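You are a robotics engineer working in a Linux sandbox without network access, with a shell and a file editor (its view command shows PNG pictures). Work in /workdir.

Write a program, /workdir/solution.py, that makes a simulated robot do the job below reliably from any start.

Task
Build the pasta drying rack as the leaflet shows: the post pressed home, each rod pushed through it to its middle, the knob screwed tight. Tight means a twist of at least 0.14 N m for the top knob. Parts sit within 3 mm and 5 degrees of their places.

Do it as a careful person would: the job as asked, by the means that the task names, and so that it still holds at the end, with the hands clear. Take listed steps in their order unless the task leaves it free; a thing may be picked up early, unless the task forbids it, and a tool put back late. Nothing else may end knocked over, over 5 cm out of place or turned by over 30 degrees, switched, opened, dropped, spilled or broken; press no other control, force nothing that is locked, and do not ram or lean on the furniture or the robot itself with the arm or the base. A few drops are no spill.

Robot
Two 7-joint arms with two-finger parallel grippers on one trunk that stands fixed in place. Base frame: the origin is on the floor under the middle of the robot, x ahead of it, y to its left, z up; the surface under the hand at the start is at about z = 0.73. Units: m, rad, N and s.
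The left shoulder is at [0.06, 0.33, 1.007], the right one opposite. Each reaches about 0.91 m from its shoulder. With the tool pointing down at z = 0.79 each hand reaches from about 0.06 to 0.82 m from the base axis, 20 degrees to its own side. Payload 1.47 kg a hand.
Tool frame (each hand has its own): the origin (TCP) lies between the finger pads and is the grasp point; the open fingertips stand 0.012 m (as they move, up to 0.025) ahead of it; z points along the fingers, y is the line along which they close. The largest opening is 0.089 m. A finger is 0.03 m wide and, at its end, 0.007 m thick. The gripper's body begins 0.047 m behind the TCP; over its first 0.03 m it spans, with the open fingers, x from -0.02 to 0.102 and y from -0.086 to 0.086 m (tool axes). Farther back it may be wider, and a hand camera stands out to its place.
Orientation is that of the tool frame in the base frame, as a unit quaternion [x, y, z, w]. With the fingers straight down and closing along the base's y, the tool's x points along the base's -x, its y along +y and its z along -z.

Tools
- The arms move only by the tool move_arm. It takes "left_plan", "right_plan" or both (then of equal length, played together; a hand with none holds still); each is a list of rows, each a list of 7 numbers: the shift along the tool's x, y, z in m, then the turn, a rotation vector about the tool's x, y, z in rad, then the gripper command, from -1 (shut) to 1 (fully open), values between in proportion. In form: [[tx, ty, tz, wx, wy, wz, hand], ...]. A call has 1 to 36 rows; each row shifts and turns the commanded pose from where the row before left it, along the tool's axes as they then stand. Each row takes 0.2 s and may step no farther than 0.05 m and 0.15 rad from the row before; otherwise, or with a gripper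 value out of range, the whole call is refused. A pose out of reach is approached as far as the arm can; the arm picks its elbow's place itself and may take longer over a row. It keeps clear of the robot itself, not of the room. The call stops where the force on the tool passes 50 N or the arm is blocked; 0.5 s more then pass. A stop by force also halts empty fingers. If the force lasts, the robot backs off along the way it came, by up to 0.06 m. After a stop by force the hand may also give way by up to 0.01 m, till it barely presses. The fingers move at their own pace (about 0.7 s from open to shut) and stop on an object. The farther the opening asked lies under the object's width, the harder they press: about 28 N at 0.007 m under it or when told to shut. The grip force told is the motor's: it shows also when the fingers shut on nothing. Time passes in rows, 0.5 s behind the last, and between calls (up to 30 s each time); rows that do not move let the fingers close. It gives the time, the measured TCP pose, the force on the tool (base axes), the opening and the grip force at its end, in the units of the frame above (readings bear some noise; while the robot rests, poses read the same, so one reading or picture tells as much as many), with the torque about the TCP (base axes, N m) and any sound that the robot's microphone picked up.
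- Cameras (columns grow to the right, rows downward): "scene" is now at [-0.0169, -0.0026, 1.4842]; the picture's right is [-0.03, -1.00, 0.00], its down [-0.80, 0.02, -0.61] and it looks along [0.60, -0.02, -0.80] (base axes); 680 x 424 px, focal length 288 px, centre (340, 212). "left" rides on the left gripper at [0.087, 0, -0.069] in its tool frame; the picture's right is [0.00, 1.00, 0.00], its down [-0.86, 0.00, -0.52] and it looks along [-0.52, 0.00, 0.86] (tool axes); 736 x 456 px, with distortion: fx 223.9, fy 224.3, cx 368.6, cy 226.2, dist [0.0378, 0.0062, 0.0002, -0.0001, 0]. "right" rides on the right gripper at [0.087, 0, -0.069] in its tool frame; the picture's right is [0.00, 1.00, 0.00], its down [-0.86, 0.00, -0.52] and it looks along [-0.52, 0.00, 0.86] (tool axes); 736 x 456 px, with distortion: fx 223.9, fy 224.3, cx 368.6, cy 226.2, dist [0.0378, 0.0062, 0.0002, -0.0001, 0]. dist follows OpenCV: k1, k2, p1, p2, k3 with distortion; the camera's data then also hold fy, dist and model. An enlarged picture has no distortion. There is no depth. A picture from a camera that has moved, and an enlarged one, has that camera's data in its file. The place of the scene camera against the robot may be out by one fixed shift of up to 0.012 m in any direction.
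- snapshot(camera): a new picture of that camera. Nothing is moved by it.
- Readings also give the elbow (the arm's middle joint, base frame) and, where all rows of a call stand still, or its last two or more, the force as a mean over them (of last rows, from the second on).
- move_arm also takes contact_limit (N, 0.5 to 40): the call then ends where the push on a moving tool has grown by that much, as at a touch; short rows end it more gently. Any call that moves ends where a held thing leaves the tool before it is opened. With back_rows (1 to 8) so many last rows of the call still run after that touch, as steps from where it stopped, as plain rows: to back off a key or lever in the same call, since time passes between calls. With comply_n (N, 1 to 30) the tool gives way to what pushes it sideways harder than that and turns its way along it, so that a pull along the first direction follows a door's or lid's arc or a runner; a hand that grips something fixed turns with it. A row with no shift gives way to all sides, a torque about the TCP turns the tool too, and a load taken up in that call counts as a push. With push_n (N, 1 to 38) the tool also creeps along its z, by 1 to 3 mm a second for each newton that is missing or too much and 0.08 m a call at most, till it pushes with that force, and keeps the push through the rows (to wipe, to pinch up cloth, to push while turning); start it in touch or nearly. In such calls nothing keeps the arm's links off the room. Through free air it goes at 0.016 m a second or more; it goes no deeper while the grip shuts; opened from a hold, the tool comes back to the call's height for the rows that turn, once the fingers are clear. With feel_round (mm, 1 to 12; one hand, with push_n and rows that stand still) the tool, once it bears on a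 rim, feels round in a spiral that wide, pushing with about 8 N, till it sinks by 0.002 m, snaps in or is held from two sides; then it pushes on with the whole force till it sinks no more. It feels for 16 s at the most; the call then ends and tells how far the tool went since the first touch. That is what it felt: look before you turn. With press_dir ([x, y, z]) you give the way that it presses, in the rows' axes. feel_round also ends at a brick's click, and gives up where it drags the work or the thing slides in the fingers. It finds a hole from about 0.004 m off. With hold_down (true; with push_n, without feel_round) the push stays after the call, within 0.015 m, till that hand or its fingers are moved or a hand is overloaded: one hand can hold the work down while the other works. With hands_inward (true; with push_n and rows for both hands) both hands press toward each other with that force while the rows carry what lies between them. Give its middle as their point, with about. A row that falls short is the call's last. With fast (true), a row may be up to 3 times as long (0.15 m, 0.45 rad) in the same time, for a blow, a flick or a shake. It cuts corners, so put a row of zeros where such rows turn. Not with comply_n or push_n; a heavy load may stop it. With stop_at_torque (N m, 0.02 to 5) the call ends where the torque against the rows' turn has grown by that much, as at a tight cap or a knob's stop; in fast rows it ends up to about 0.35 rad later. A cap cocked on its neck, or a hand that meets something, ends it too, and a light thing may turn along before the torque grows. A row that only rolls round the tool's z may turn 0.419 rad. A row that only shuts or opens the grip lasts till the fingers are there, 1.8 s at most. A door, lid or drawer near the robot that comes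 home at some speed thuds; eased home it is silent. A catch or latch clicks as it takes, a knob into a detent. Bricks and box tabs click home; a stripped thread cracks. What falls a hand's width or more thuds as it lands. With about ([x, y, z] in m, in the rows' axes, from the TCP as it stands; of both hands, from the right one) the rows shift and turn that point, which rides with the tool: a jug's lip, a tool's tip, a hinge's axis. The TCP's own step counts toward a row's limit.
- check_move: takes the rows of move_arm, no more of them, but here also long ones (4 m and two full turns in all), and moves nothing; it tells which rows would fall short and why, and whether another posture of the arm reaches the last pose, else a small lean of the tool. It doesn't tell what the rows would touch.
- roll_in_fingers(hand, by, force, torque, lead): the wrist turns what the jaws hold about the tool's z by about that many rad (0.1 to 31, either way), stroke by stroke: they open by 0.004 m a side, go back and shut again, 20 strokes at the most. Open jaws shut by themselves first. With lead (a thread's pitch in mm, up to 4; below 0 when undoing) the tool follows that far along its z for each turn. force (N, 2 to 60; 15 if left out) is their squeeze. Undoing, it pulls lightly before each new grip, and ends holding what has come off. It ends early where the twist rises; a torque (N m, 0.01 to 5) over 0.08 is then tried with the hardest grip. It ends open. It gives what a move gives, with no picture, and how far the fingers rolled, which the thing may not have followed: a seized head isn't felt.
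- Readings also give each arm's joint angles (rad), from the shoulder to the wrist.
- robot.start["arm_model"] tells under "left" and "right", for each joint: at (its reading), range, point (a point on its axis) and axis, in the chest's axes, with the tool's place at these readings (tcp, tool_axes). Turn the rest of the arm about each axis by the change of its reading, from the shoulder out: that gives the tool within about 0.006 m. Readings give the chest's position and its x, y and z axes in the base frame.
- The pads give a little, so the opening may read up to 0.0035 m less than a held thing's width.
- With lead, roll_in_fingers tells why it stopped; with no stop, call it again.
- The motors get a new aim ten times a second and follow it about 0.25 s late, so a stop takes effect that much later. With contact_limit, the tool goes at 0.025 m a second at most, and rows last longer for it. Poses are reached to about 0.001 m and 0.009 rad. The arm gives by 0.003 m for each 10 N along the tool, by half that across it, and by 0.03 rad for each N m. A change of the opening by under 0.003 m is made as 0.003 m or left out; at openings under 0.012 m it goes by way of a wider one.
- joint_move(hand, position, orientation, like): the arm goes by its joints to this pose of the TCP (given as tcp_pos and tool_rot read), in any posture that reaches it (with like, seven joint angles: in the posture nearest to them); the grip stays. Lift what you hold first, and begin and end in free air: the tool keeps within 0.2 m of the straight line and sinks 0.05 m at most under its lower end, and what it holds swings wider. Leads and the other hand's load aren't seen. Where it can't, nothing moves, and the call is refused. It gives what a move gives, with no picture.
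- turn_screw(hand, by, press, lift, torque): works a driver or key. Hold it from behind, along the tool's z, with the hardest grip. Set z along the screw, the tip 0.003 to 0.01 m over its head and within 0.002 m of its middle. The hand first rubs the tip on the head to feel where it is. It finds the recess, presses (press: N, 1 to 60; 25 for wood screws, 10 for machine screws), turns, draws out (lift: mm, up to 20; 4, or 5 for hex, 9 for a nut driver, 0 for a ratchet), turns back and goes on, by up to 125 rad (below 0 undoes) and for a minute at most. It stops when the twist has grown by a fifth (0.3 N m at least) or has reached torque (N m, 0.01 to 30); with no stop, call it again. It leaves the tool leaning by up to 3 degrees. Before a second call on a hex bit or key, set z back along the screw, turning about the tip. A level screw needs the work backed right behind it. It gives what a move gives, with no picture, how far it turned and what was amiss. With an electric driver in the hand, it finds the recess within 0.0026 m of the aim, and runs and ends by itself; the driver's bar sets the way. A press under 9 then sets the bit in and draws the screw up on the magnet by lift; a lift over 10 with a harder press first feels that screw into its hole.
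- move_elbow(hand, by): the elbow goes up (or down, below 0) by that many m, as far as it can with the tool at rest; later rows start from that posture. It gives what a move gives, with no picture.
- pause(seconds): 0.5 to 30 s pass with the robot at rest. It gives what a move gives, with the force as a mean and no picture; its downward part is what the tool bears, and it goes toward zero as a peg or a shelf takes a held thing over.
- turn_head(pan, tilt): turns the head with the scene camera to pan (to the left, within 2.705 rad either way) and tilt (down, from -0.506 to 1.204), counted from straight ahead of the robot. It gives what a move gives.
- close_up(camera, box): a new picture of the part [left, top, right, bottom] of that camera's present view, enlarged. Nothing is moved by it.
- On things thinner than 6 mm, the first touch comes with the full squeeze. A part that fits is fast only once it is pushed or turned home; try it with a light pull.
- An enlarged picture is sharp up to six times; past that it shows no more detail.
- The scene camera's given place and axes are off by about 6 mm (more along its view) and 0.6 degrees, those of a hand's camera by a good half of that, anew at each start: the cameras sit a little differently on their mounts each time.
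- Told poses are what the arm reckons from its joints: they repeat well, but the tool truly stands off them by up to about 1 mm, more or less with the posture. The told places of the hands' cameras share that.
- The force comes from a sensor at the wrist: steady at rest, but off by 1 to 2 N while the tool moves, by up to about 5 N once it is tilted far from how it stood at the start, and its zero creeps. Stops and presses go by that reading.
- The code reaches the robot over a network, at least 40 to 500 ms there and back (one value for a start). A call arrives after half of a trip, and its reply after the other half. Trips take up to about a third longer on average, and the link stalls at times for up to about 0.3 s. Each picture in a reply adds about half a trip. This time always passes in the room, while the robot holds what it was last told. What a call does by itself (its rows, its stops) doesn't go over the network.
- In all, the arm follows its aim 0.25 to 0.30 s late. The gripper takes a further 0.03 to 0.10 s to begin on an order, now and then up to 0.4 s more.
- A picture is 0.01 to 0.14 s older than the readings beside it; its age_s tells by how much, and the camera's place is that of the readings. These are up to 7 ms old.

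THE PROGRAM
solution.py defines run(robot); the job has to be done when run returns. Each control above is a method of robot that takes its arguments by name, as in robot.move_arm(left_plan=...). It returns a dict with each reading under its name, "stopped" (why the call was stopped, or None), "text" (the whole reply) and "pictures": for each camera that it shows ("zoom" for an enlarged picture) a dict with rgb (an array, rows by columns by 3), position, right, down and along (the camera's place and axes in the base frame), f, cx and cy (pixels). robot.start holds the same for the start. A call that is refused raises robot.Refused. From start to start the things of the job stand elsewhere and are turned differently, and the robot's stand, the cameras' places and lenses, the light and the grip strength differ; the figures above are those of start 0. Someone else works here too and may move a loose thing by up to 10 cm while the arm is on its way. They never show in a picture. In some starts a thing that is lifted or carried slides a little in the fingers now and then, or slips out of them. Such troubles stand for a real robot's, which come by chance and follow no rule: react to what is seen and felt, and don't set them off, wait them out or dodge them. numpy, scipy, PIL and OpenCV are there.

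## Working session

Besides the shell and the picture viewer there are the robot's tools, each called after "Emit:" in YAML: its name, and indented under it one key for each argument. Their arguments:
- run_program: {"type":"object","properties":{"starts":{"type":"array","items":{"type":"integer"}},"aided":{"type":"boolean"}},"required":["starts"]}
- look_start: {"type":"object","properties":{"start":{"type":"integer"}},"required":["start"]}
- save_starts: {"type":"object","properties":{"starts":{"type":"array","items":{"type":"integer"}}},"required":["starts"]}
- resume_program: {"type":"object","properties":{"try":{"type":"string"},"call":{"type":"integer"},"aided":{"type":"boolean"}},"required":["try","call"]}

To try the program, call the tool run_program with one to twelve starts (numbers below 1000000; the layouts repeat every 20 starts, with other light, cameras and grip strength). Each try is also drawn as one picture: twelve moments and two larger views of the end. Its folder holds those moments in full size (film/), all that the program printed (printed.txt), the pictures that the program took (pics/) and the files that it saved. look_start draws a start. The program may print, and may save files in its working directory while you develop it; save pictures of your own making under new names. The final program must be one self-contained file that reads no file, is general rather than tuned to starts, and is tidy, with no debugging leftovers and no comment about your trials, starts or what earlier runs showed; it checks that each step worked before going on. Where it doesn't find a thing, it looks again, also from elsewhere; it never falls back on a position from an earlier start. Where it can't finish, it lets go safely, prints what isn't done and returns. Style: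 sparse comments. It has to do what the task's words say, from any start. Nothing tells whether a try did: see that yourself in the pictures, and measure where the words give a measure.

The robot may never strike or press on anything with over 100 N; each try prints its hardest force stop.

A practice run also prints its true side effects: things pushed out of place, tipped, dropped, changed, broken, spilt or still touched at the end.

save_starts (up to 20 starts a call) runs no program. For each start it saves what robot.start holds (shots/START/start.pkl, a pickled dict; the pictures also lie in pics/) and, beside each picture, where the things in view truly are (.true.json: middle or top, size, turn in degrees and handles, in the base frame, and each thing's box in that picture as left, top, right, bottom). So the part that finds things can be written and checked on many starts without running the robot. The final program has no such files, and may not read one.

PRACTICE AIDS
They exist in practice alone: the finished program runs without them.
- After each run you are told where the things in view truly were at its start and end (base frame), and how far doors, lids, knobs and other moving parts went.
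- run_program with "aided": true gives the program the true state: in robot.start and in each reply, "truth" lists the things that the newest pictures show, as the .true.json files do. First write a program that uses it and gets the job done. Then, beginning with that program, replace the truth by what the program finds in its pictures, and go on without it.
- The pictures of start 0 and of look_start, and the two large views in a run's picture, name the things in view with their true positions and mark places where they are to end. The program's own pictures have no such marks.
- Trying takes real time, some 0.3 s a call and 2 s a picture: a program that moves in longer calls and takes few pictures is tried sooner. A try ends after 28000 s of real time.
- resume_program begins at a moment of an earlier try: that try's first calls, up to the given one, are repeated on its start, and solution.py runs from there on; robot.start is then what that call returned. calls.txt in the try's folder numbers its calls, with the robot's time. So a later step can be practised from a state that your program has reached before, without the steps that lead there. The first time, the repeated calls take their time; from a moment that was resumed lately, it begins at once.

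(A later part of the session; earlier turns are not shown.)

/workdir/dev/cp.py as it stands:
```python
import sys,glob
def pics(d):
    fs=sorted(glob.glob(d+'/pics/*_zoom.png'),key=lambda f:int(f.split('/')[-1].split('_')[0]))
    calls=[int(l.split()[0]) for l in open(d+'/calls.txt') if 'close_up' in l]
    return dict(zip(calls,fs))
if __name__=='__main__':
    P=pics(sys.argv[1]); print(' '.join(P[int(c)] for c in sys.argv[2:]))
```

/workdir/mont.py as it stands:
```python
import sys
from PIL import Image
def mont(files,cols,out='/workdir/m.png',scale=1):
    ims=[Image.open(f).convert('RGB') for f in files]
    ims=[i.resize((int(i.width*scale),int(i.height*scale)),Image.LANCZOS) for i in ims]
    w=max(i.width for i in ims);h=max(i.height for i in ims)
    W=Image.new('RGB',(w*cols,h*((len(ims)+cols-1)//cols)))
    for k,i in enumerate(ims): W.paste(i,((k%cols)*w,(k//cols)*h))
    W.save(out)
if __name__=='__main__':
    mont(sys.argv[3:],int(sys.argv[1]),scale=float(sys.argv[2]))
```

```bash
cd /workdir && ls runs/043_start260/film && awk '$1>=520 {printf "%s@%d:%s ", $1, $2, substr($4,1,2)}' runs/043_start260/calls.txt
```

```text
00_0s.png
01_41s.png
02_96s.png
03_140s.png
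04_196s.png
05_304s.png
06_428s.png
07_668s.png
08_787s.png
09_919s.png
10_1132s.png
11_1292s.png
520@867:mo 521@868:mo 522@870:mo 523@872:mo 524@872:cl 525@872:cl 526@874:mo 527@875:mo 528@877:mo 529@879:mo 530@879:cl 531@881:mo 532@882:mo 533@884:mo 534@885:mo 535@886:cl 536@886:ch 537@890:mo 538@890:cl 539@892:cl 540@892:ch 541@894:mo 542@894:cl 543@898:mo 544@899:mo 545@900:mo 546@901:mo 547@902:mo 548@903:ch 549@909:mo 550@912:mo 551@913:cl 552@913:cl 553@913:cl 554@916:mo 555@916:cl 556@916:cl 557@917:cl 558@919:mo 559@924:mo 560@926:mo 561@927:mo 562@928:mo 563@932:mo 564@932:cl 565@932:cl 566@934:mo 567@938:mo 568@940:mo 569@942:mo 570@943:mo 571@949:mo 572@955:mo 573@958:mo 574@960:mo 575@961:mo 576@963:mo 577@965:mo 578@966:mo 579@966:cl 580@967:cl 581@968:mo 582@970:mo 583@971:mo 584@973:mo 585@976:mo 586@976:cl 587@976:ch 588@980:mo 589@981:cl 590@982:cl 591@982:ch 592@984:mo 593@984:cl 594@985:cl 595@985:ch 596@987:mo 597@987:cl 598@991:mo 599@992:mo 600@994:mo 601@995:mo 602@996:mo 603@996:ch 604@1003:mo 605@1006:mo 606@1007:cl 607@1007:cl 608@1007:cl 609@1010:mo 610@1010:cl 611@1010:cl 612@1011:cl 613@1014:mo 614@1019:mo 615@1020:mo 616@1022:mo 617@1025:mo 618@1025:cl 619@1025:cl 620@1027:pa 621@1028:mo 622@1029:mo 623@1030:ch 624@1033:mo 625@1037:jo 626@1038:pa 627@1040:mo 628@1041:mo 629@1041:ch 630@1045:mo 631@1045:cl 632@1046:pa 633@1047:ch 634@1050:mo 635@1054:mo 636@1055:mo 637@1056:mo 638@1058:mo 639@1059:mo 640@1061:mo 641@1061:cl 642@1061:ch 643@1065:mo 644@1066:cl 645@1066:cl 646@1068:pa 647@1069:mo 648@1070:mo 649@1071:ch 650@1074:mo 651@1076:pa 652@1077:mo 653@1078:mo 654@1078:ch 655@1081:mo 656@1082:cl 657@1083:pa 658@1083:ch 659@1088:mo 660@1089:mo 661@1093:mo 662@1095:mo 663@1096:mo 664@1097:mo 665@1099:mo 666@1100:mo 667@1100:cl 668@1101:ch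 669@1105:mo 670@1105:cl 671@1106:cl 672@1107:pa 673@1109:mo 674@1110:mo 675@1110:ch 676@1114:mo 677@1115:pa 678@1116:mo 679@1118:mo 680@1118:ch 681@1121:mo 682@1121:cl 683@1123:pa 684@1123:ch 685@1128:mo 686@1131:mo 687@1133:mo 688@1135:mo 689@1136:mo 690@1137:mo 691@1139:mo 692@1139:cl 693@1140:ch 694@1144:mo 695@1144:cl 696@1144:cl 697@1146:pa 698@1148:mo 699@1149:mo 700@1149:ch 701@1153:mo 702@1154:pa 703@1156:mo 704@1157:mo 705@1157:ch 706@1160:mo 707@1160:cl 708@1162:pa 709@1162:ch 710@1166:mo 711@1169:mo 712@1171:mo 713@1172:mo 714@1174:mo 715@1174:cl 716@1174:ch 717@1178:mo 718@1179:cl 719@1179:cl 720@1181:pa 721@1182:mo 722@1183:mo 723@1184:ch 724@1187:mo 725@1189:pa 726@1190:mo 727@1191:mo 728@1191:ch 729@1194:mo 730@1196:jo 731@1196:cl 732@1197:pa 733@1198:ch 734@1201:mo 735@1205:mo 736@1206:mo 737@1207:mo 738@1209:mo 739@1210:mo 740@1212:mo 741@1212:cl 742@1212:ch 743@1217:mo 744@1217:cl 745@1217:cl 746@1219:pa 747@1220:mo 748@1222:mo 749@1222:ch 750@1226:mo 751@1227:pa 752@1228:mo 753@1229:mo 754@1230:ch 755@1233:mo 756@1233:cl 757@1235:pa 758@1235:ch 759@1238:mo 760@1242:mo 761@1243:mo 762@1245:mo 763@1246:mo 764@1248:mo 765@1248:cl 766@1248:ch 767@1251:mo 768@1251:cl 769@1252:cl 770@1253:ch 771@1254:mo 772@1255:cl 773@1258:mo 774@1260:mo 775@1261:mo 776@1262:mo 777@1263:mo 778@1264:mo 779@1264:ch 780@1271:mo 781@1274:mo 782@1275:cl 783@1275:cl 784@1275:cl 785@1278:pa 786@1279:mo 787@1281:mo 788@1281:ch 789@1285:mo 790@1286:pa 791@1287:mo 792@1289:mo 793@1289:ch 794@1292:mo 
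```

View /workdir/runs/043_start260/film.png

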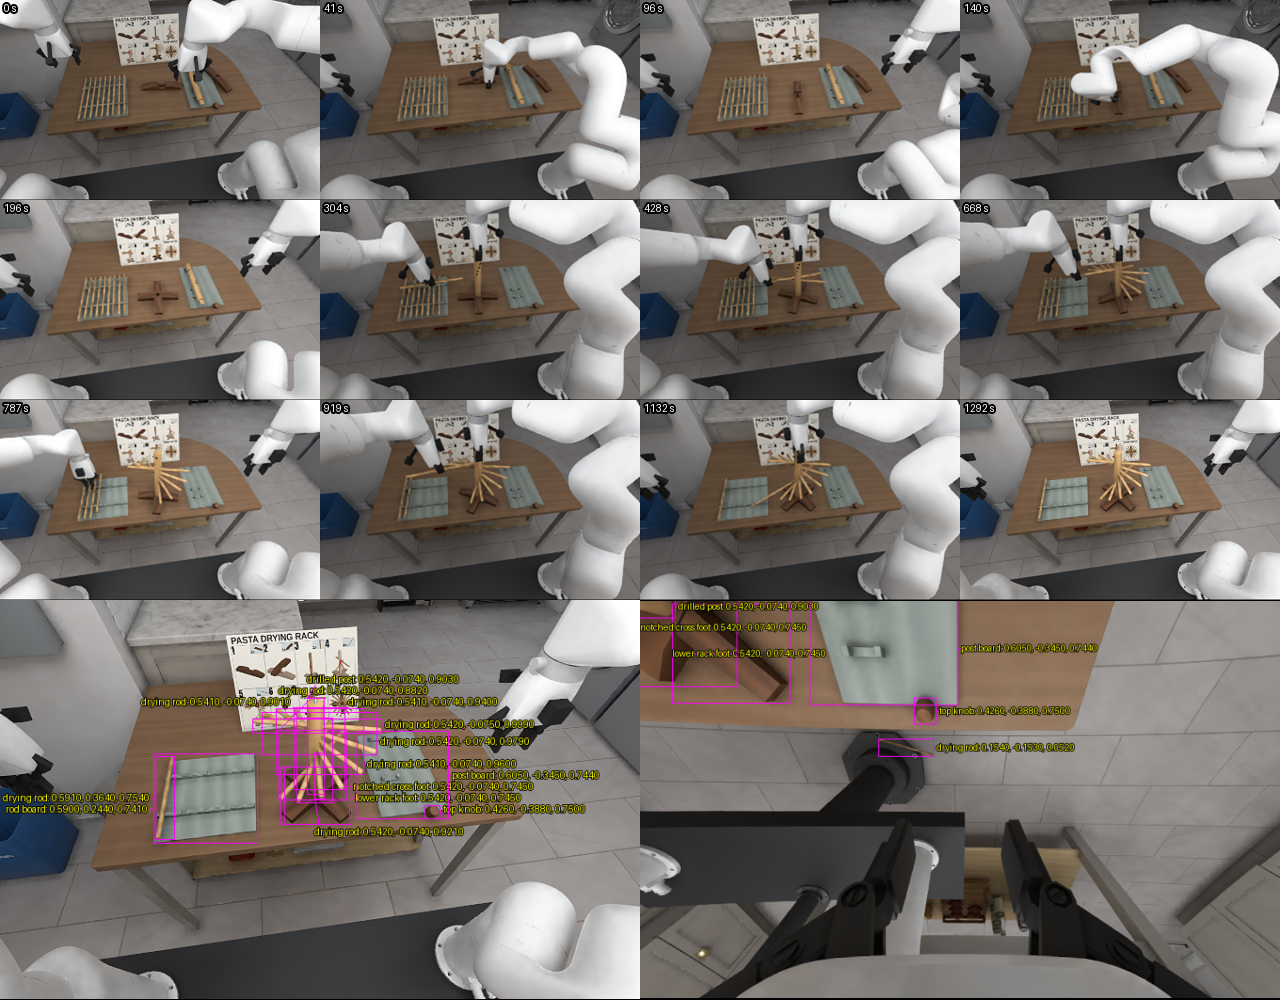

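```bash
cd /workdir && python3 mont.py 4 0.47 $(python3 dev/cp.py runs/043_start260 597 606 610 611 612 618 619 631 644 645 670 671 707 744 768 783)
```

```text
(no output)
```

View /workdir/m.png

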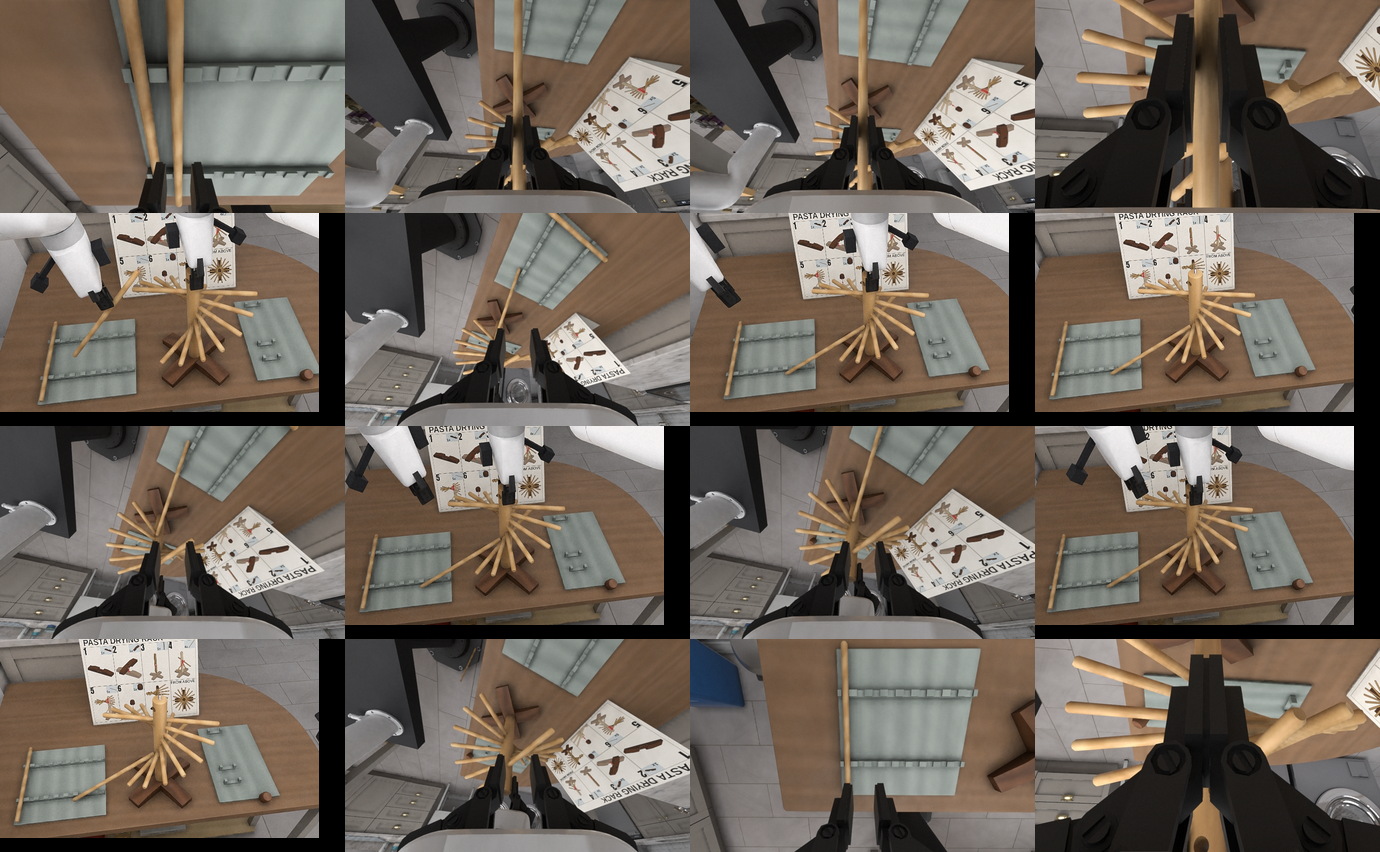

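```bash
cd /workdir
rm -rf dev_old10; mkdir dev_old10; cp dev/p*.py dev_old10/; echo; grep -l "TROUBLE in rod_offset" runs/*/log.txt | tr '\n' ' '; echo; grep -h "^rod" runs/*/printed.txt | cut -c1-150 | sed 's/^rod [0-9]*//; s/by [0-9.]* m//; s/row [0-9]*//' | sort | uniq -c | sort -rn | head; sed -n '/^def bars/,/^def guesses/p' solution.py
```

```text
runs/015_start7/log.txt runs/021_start11/log.txt runs/021_start9/log.txt runs/026_start56/log.txt runs/029_start72/log.txt 
     18 : no rod could be picked up
     13 : the rod is not where it was left
     13 : the left hand fell short  (stopped in  (left hand): the held thing left the tool; the commanded pose is now the measured one)
      8 : the rod has slipped
      7 : the rack is not where it was
      6 : the left hand fell short  (out of reach)
      5 : the rack can't be made out
      3 : the rod would not go to its middle
      2 : test drop rod 0.05
      1 rods {'position': array([-0.0215, -0.0046,  1.4791]), 'right': array([-0.0571, -0.9984,  0.    ]), 'down': array([-0.8307,  0.0475, -0.5547]), 'along'
def bars(plan, length, width, gap, count):
    """The best places for a bar in a flat map, as (score, place, angle)."""
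    n = int((length / 2 + gap + 0.012) / CELL)
    x, y = np.mgrid[-n:n + 1, -n:n + 1] * CELL
    best, angles = np.zeros(plan.shape), np.zeros(plan.shape)
    for angle in np.arange(0, 180, 2 if length > width else 180) * DEG:
        u, v = np.abs(x * np.cos(angle) + y * np.sin(angle)), np.abs(y * np.cos(angle) - x * np.sin(angle))
        outside = np.maximum(u - length / 2, v - width / 2) if length > width else np.hypot(u, v) - width / 2
        core, rim = ramp(-outside, -CELL / 2, CELL / 2), (outside > gap) & (outside < gap + 0.009)
        score = cv2.filter2D(plan.astype(np.float32), -1, core / core.sum() - rim / rim.sum(), borderType=cv2.BORDER_CONSTANT)
        angles[score > best] = angle
        best = np.maximum(best, score)
    found = []
    for _ in range(count):
        k = np.unravel_index(np.argmax(best), best.shape)
        found.append((best[k], FLOOR_PLAN[k], angles[k]))
        offset = (FLOOR_PLAN - FLOOR_PLAN[k]) @ rot(EZ * angles[k])[:2, :2]
        best[(np.abs(offset[..., 0]) < length * 0.7 + 0.01) & (np.abs(offset[..., 1]) < width * 0.8 + 0.006)] = 0
    return [item for item in found if item[0] > 0.3]


def guesses(view, shape, table_z, near=None, known=()):
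```

```bash
cd /workdir && cmp solution.py final_candidate_2.py && wc -l solution.py dev/p*.py && cat dev/build.sh && grep -n "def " dev/p6_job.py
```

```text
  1777 solution.py
    95 dev/p1_base.py
    14 dev/p1_geo.py
   183 dev/p2_search.py
   159 dev/p2_shapes.py
   208 dev/p2_vision.py
   159 dev/p3_arm.py
    43 dev/p4_eyes.py
   382 dev/p5_bench.py
   534 dev/p6_job.py
  3554 total
#!/bin/bash
cd /workdir/dev
P="p1_base.py p1_geo.py p2_vision.py p2_shapes.py p2_search.py p3_arm.py p4_eyes.py p5_bench.py p6_job.py"
if [ "$1" = final ]; then cat $P > ../solution.py
else cat $P dbg0.py draw.py dbg1.py $2 > ../solution.py; fi
python3 -c "import ast;ast.parse(open('/workdir/solution.py').read())" && (python3 -m pyflakes ../solution.py 2>/dev/null | head)
10:def lengthwise(p, axis, up):
16:def rod_hold(along, depth, lean):
22:def poised(hole, held, gap):
28:def hanging(offset):
37:    def foot_grasps(self, arm, T, wish=None):
40:        def cost(end):
53:    def hand_over(self, giver):
73:    def find_foot(self, shape):
80:    def pick_foot(self, shape, near, wish=None):
87:    def set_lower_foot(self):
105:    def facing_out(self, arm, held, goals):
109:    def calibrate(self, T):
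135:    def mate(self, arm, home, depth, play):
145:    def set_cross_foot(self):
157:    def post_grasps(self, T):
164:    def set_post(self):
185:    def post_top(self):
188:    def post_is_home(self):
192:    def press_post(self):
211:    def turn_rack(self, k):
237:    def rod_grasps(self, T):
251:    def feed(self, goal, axis, zero):
265:    def enter_rod(self, k):
297:    def fit_rods(self, views, rods):
313:    def rod_offset(self, k, lean):
334:    def straddle(self, T, lean):
339:    def centre_rod(self, k):
359:    def set_rod(self, k):
367:    def check_rods(self):
391:    def knob_grasps(self, T):
406:    def fetch_knob(self):
425:    def knob_area(self):
428:    def set_knob(self):
433:        def holding(height):
460:    def knob_gap(self):
471:    def screw_knob(self):
494:    def steps(self):
506:    def attempt(self, name, step, arguments):
519:    def work(self):
533:def run(robot):
```

```bash
cd /workdir; cat runs/043_start260/printed.txt
```

```text
rod 6: the rod has slipped
rod 8: the rod is not where it was left
rod 8: the rod is not where it was left
rod 8: the rod is not where it was left
rod 8: the rod is not where it was left
rod 8: the rod is not where it was left
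rod 8: the rod is not where it was left
rod 8: the rod has slipped
not done: rod 8, rod 9, check the rods, check the post, screw the knob tight, look the rack over
```

```bash
cd /workdir && cat dev/p6_job.py | sed -n 1,36p; sed -n 205,392p dev/p6_job.py; sed -n 490,534p dev/p6_job.py
```

```text
ENTRY = 95 * DEG  # the side from which the rods go in
FIRST_STROKE = 2 * POST_RADIUS + 0.008
PLAY, SWAY = 0.88 * MM, [0.015, 0.015, 0]  # of a rod in its hole
STEEP, FLAT = 0.2, 0.7  # how far the hand leans out from the rack at a rod
LEANS = (-0.9, 0.45)  # how far the hand can lean at the table
KNOB_HOLD = down(ENTRY - PI + 0.9)
TIGHT = 0.22  # N m, with a margin over what the task asks


def lengthwise(p, axis, up):
    """A rod's frame at p: z along axis, y as near to up as can be."""
    side = unit(np.cross(up, axis))
    return pose(p, np.column_stack([side, np.cross(axis, side), axis]))


def rod_hold(along, depth, lean):
    """The tool's pose in a rod's frame, with the hand's camera toward z."""
    R = LYING.T @ down(0, lean)
    return pose(along * EZ - depth * R[:, 2], R)


def poised(hole, held, gap):
    """The tool pose with the held rod's tip this far before the post."""
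    rod = lengthwise(held[:3, 3], held[:3, 2] * np.sign(held[0, 2]), -EZ)
    return hole @ pose(EZ * (POST_RADIUS + gap + ROD_HALF)) @ inv(rod)


def hanging(offset):
    """A loose rod's pose in its hole, with its middle this far out."""
    bearing = np.clip(ROD_HALF + POST_RADIUS - offset - 0.007, 0.009, 2 * POST_RADIUS)
    return spin(EX * PLAY / bearing * (offset > POST_RADIUS)) @ pose(EZ * offset)


class Job(Bench):
    """The leaflet's steps."""

            proud = arm.tcp[2, 3] - goal[2, 3]
            arm.width = 0.024
            arm.go(raised(goal, 0.04))
        if proud > 3.5 * MM and not self.post_is_home():
            raise Trouble("the post will not go home")

    def turn_rack(self, k):
        """The right hand takes the post by its top, astride the top rod, turns hole k to the entry side and holds it there."""
        arm = self.right
        for _ in range(3):  # the post may slide in the fingers
            top = self.post_top() - 0.012 * EZ
            turn = wrap(ENTRY - heading(self.post.T[:3, :3] @ toward(HOLES[k][1])), PI)
            azimuth = ENTRY + wrap(HOLES[max([k, *self.rods])][1] - HOLES[k][1], PI)
            grasps = [(pose(top, down(a - turn)), pose(top, down(a))) for a in (azimuth - PI, azimuth)]
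            start, end = grasps[0]
            far, off = arm.miss(start)
            if far < 0.01 and abs(turn) < 0.08 and not arm.width:
                return
            if far < 0.01 and off < 0.55:
                arm.grip(0.048)
            else:
                self.free(arm)
                arm.width = 0.065
                start, end = grasps[self.travel(arm, *([raised(a, 0.07), a, b] for a, b in grasps), height=0.38)]
                arm.go(start, step=0.02, contact_limit=6)
            arm.trim(start)
            if abs(arm.grip(0) - 2 * POST_RADIUS) > 0.003:
                raise Trouble("the post's top was missed")
            arm.move(end, raised(end, -0.002), turn=0.07, rest=1)
            self.rack.T = pose(top, rot(EZ * turn)) @ pose(-top) @ self.rack.T
            self.find_rack()

    def rod_grasps(self, T):
        """Grasps at the rod's middle, then toward its ends, then from the side; the fingers go deeper where it lies in the comb."""
        outward = T[:3, 2] * np.sign(T[:3, 2] @ toward(self.left.outward(T[:3, 3]) + 0.5))
        in_comb = abs(T[2, 3] - self.table - 0.024) < 0.005 and abs(T[2, 2]) < 0.03
        below = 0.0107 if in_comb else 0.0048
        grasps = []
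        for holds in (((0, STEEP, 0), (-0.025, STEEP, 0), (0.045, STEEP, 0)),
                      ((0.09, STEEP, 0), (0.045, LEANS[1], 0), (0.1, LEANS[1], 0)),
                      tuple(product((0, 0.045), [STEEP], (0.2, -0.2, 0.35, -0.35)))):
            for back, (along, lean, side) in product((outward, -outward), holds):
                depth = fingertip(0.019) - (below - 0.015 * (np.sin(lean) + abs(side))) / np.cos(lean)
                grasps.append(lengthwise(T[:3, 3], back, EZ) @ spin(EZ * side) @ rod_hold(along, depth, lean))
        return grasps

    def feed(self, goal, axis, zero):
        """Slides the held rod along axis till the tool is abreast of goal, giving way to side loads."""
        arm, ease, stops = self.left, np.zeros(3), 0
        for _ in range(12):
            rest = (goal[:3, 3] - arm.tcp[:3, 3]) @ axis
            if abs(rest) < 0.6 * MM or stops > 4 or arm.opening < 0.008:
                return
            way, start = axis * np.sign(rest), pose(ease) @ arm.aim
            end = pose(way * np.clip(abs(rest) - ease @ way, 1.2 * MM, 0.05)) @ start
            stopped = bool(arm.move(start, end, step=0.0025, contact_limit=3, rest=3))
            stops += stopped
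            side = np.cross(way, np.cross(arm.force - zero, way))
            ease = unit(side) * (0.5 + 0.3 * min(norm(side), 4)) * MM * (norm(side) > 0.8) - way * 0.002 * stopped

    def enter_rod(self, k):
        """Brings a rod and pushes its tip through hole k."""
        arm, (height, angle) = self.left, HOLES[k]
        entry = lengthwise(carry(self.post.T, height * EZ), toward(ENTRY), EZ)
        onward = lambda held: [[raised(poised(entry, held, 0.06), 0.03), poised(entry, held, -FIRST_STROKE)]]
        held = self.pick(arm, ROD, self.rod_grasps, 0.019, onward)
        lay, self.last_rod = arm.tcp @ held, None
        arm.go(raised(arm.aim, 0.02), step=0.01)
        self.bring(arm, onward(held))
        self.turn_rack(k)
        facing_entry = np.sign(self.post.T[:3, :3] @ toward(angle) @ toward(ENTRY))
        hole = self.post.frames[1].T @ lengthwise(height * EZ, toward(angle) * facing_entry, EZ)
        for _ in range(3):
            for gap in (0.025, 0.008):
                arm.go(poised(self.rack.T @ hole, held, gap), step=0.01, rest=2, contact_limit=5)
                mouth = carry(self.rack.T @ hole, POST_RADIUS * EZ)
                views = [self.eyes.view(arm.side), self.eyes.view(arm.side, np.array([mouth, arm.tcp[:3, 3]]), 0.03),
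                         self.eyes.view("scene", np.vstack([self.rack_points(), corners(ROD, arm.tcp @ held)]))]
                held = self.sight(arm, ROD, held, views)
            axis = self.rack.T @ hole
            arm.trim(poised(axis, held, 0.004))
            self.feed(poised(axis, held, -FIRST_STROKE), axis[:3, 2], arm.force)
            offset = (inv(axis) @ arm.tcp @ held)[2, 3]
            if offset < ROD_HALF + (-0.012 if arm.opening > 0.008 else 0.012):
                arm.load, self.last_rod = None, lay
                self.rods[k] = Body(ROD, self.rack, Frame(hole), Frame(hanging(offset)))
                return
            if arm.opening < 0.008:
                raise Trouble("the rod has slipped")
            arm.move(poised(axis, held, 0.025), step=0.003, contact_limit=15)
        raise Trouble("the rod would not go into its hole")

    def fit_rods(self, views, rods):
        """Measures rods in their holes. Gives how well each matches."""
        for reach in (4 * MM, 10 * MM):
            for rod in rods:
                seat, slide = rod.frames[2], slide_to_ends(views, rod.T, 0.06, self.built, rod)
                if abs(slide) > 2.5 * MM:
                    seat.T = hanging(seat.T[2, 3] + slide)
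                seat.restart([0.0003, 0.0003, 0.005], SWAY)
            self.measure(views, rods, reach)
            for rod in rods:
                rod.frames[2].restart()
            shares = [max(match(view, rod, self.built) for view in views) for rod in rods]
            if min(shares) > GOOD_MATCH:
                break
        return shares

    def rod_offset(self, k, lean):
        """Looks down on the end of rod k. Gives how far its middle stands out of the post, toward the left hand."""
        arm, rod, flip = self.left, self.rods[k], spin(EY * PI)
        if rod.T[:3, 2] @ toward(ENTRY) < 0:
            rod.frames[1].T, rod.frames[2].T = rod.frames[1].T @ flip, flip @ rod.frames[2].T @ flip
        end, clear = carry(rod.T, ROD_HALF * EZ), rod.T @ rod_hold(ROD_HALF + 0.045, 0.008, lean)
        above = pose(end + 0.08 * EZ, rot(EZ * 0.35)) @ pose(-end) @ clear
        if arm.miss(clear)[0] < 0.25 and norm(carry(inv(rod.T), arm.aim[:3, 3])[:2]) < 0.035:
            arm.grip(0.028)
            arm.go(clear, above, step=0.025, rest=1)
        else:
            arm.width = 0.028
            self.travel(arm, [above, clear, rod.T @ rod_hold(ROD_HALF - 0.025, 0.008, lean)], height=0.3, rest=1)
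        area = np.vstack([self.rack_points(), corners(ROD, rod.T)])
        share, = self.fit_rods([self.eyes.view(arm.side), self.eyes.view("scene", area, 0.03)], [rod])
        if share < 0.3:
            del self.rods[k]
        if share < GOOD_MATCH:
            raise Trouble("the rod is not where it was left")
        return rod.frames[2].T[2, 3]

    def straddle(self, T, lean):
        """Brings the open left fingers onto the end of the rod at T."""
        self.left.go(T @ rod_hold(ROD_HALF + 0.045, 0.008, lean), step=0.025)
        self.left.go(T @ rod_hold(ROD_HALF - 0.025, 0.008, lean), step=0.02, rest=3, contact_limit=6)

    def centre_rod(self, k):
        """Takes rod k by its end and pushes it to its middle."""
        arm, rod = self.left, self.rods[k]
        lean = STEEP if k == max(self.rods) else FLAT
        for _ in range(6):
            offset = self.rod_offset(k, lean)
            if abs(offset) < 1.4 * MM:
                return
            axis = chain(rod.frames[:2])
            self.straddle(axis @ hanging(offset), lean)
            zero, held = arm.force, inv(arm.tcp) @ axis @ hanging(offset)
            held[1, 3] -= carry(held, (ROD_HALF - 0.025) * EZ)[1]
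            if abs(arm.grip(0) - 2 * ROD_RADIUS) > 0.003:
                continue
            if offset > 2 * POST_RADIUS:
                arm.go(raised(axis @ pose(EZ * offset) @ inv(held), 0.001), step=0.002, rest=3)
            self.feed(axis @ inv(held), axis[:3, 2], zero)
            rod.frames[2].T = hanging((inv(axis) @ arm.tcp @ held)[2, 3])
        raise Trouble("the rod would not go to its middle")

    def set_rod(self, k):
        """A rod that has to be searched for is fetched before the right hand takes the post, as that arm hides the table."""
        if k in self.rods or self.last_rod is not None:
            self.turn_rack(k)
        if k not in self.rods:
            self.enter_rod(k)
        self.centre_rod(k)

    def check_rods(self):
        """Looks all rods over, and centres again any that have shifted."""
        arm, rods = self.left, dict(self.rods)
        self.recover()
        self.find_rack()
        area = np.vstack([corners(body.shape, body.T) for body in self.parts])
        views = [self.eyes.view("scene", area)]
        arm.width = 0.01
        self.travel(arm, *(self.eyes.stand(arm, carry(self.post.T, 0.2 * EZ), ENTRY + turn, 0.6, 0.38) for turn in (0, 0.4)), height=0.3, rest=1)
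        views.append(self.eyes.view(arm.side, area))
        for rod in rods.values():
            rod.frames[2].restart(0, SWAY)
        self.measure(views, rods.values())
        shares = self.fit_rods(views, rods.values())
        self.park(arm)
        good = [k for k, share in zip(rods, shares) if share > 0.4 and abs(rods[k].frames[2].T[2, 3]) < 2.2 * MM]
        strays = [k for k in range(len(HOLES)) if k not in good]
        for k in strays:
            self.set_rod(k)
            self.park(arm)
        if strays:
            self.turn_rack(len(HOLES) - 1)
            self.recover()

    def knob_grasps(self, T):
        """Grasps from above; those come first that leave the knob most nearly in line with the fingers."""
            raise Trouble("the knob did not run down its thread")
        if not any(arm.roll(1.0, torque) for torque in (TIGHT, TIGHT, 0.8 * TIGHT)):
            raise Trouble("the knob did not come tight")

    def steps(self):
        yield "lay the lower foot", self.set_lower_foot, ()
        yield "fit the cross foot", self.set_cross_foot, ()
        yield "stand the post in the feet", self.set_post, ()
        yield "press the post home", self.press_post, ()
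        for k in range(len(HOLES)):
            yield f"rod {k + 1}", self.set_rod, (k,)
        yield "check the rods", self.check_rods, ()
        yield "check the post", self.press_post, ()
        yield "screw the knob tight", self.screw_knob, ()
        yield "look the rack over", self.check_rods, ()

    def attempt(self, name, step, arguments):
        for again in range(7):
            try:
                if again:
                    self.recover()
                if again and self.rack:
                    self.find_rack()
                step(*arguments)
                return True
            except (Trouble, self.robot.Refused) as trouble:
                print(f"{name}: {trouble}")
        return False

    def work(self):
        steps = list(self.steps())
        while steps and self.attempt(*steps[0]):
            steps.pop(0)
        if not steps:
            print("the rack is built")
            return
        for arm in self.arms:
            with suppress(Trouble, self.robot.Refused):
                self.free(arm)
                self.park(arm)
        print("not done:", ", ".join(name for name, _, _ in steps))


def run(robot):
    Job(robot).work()
```

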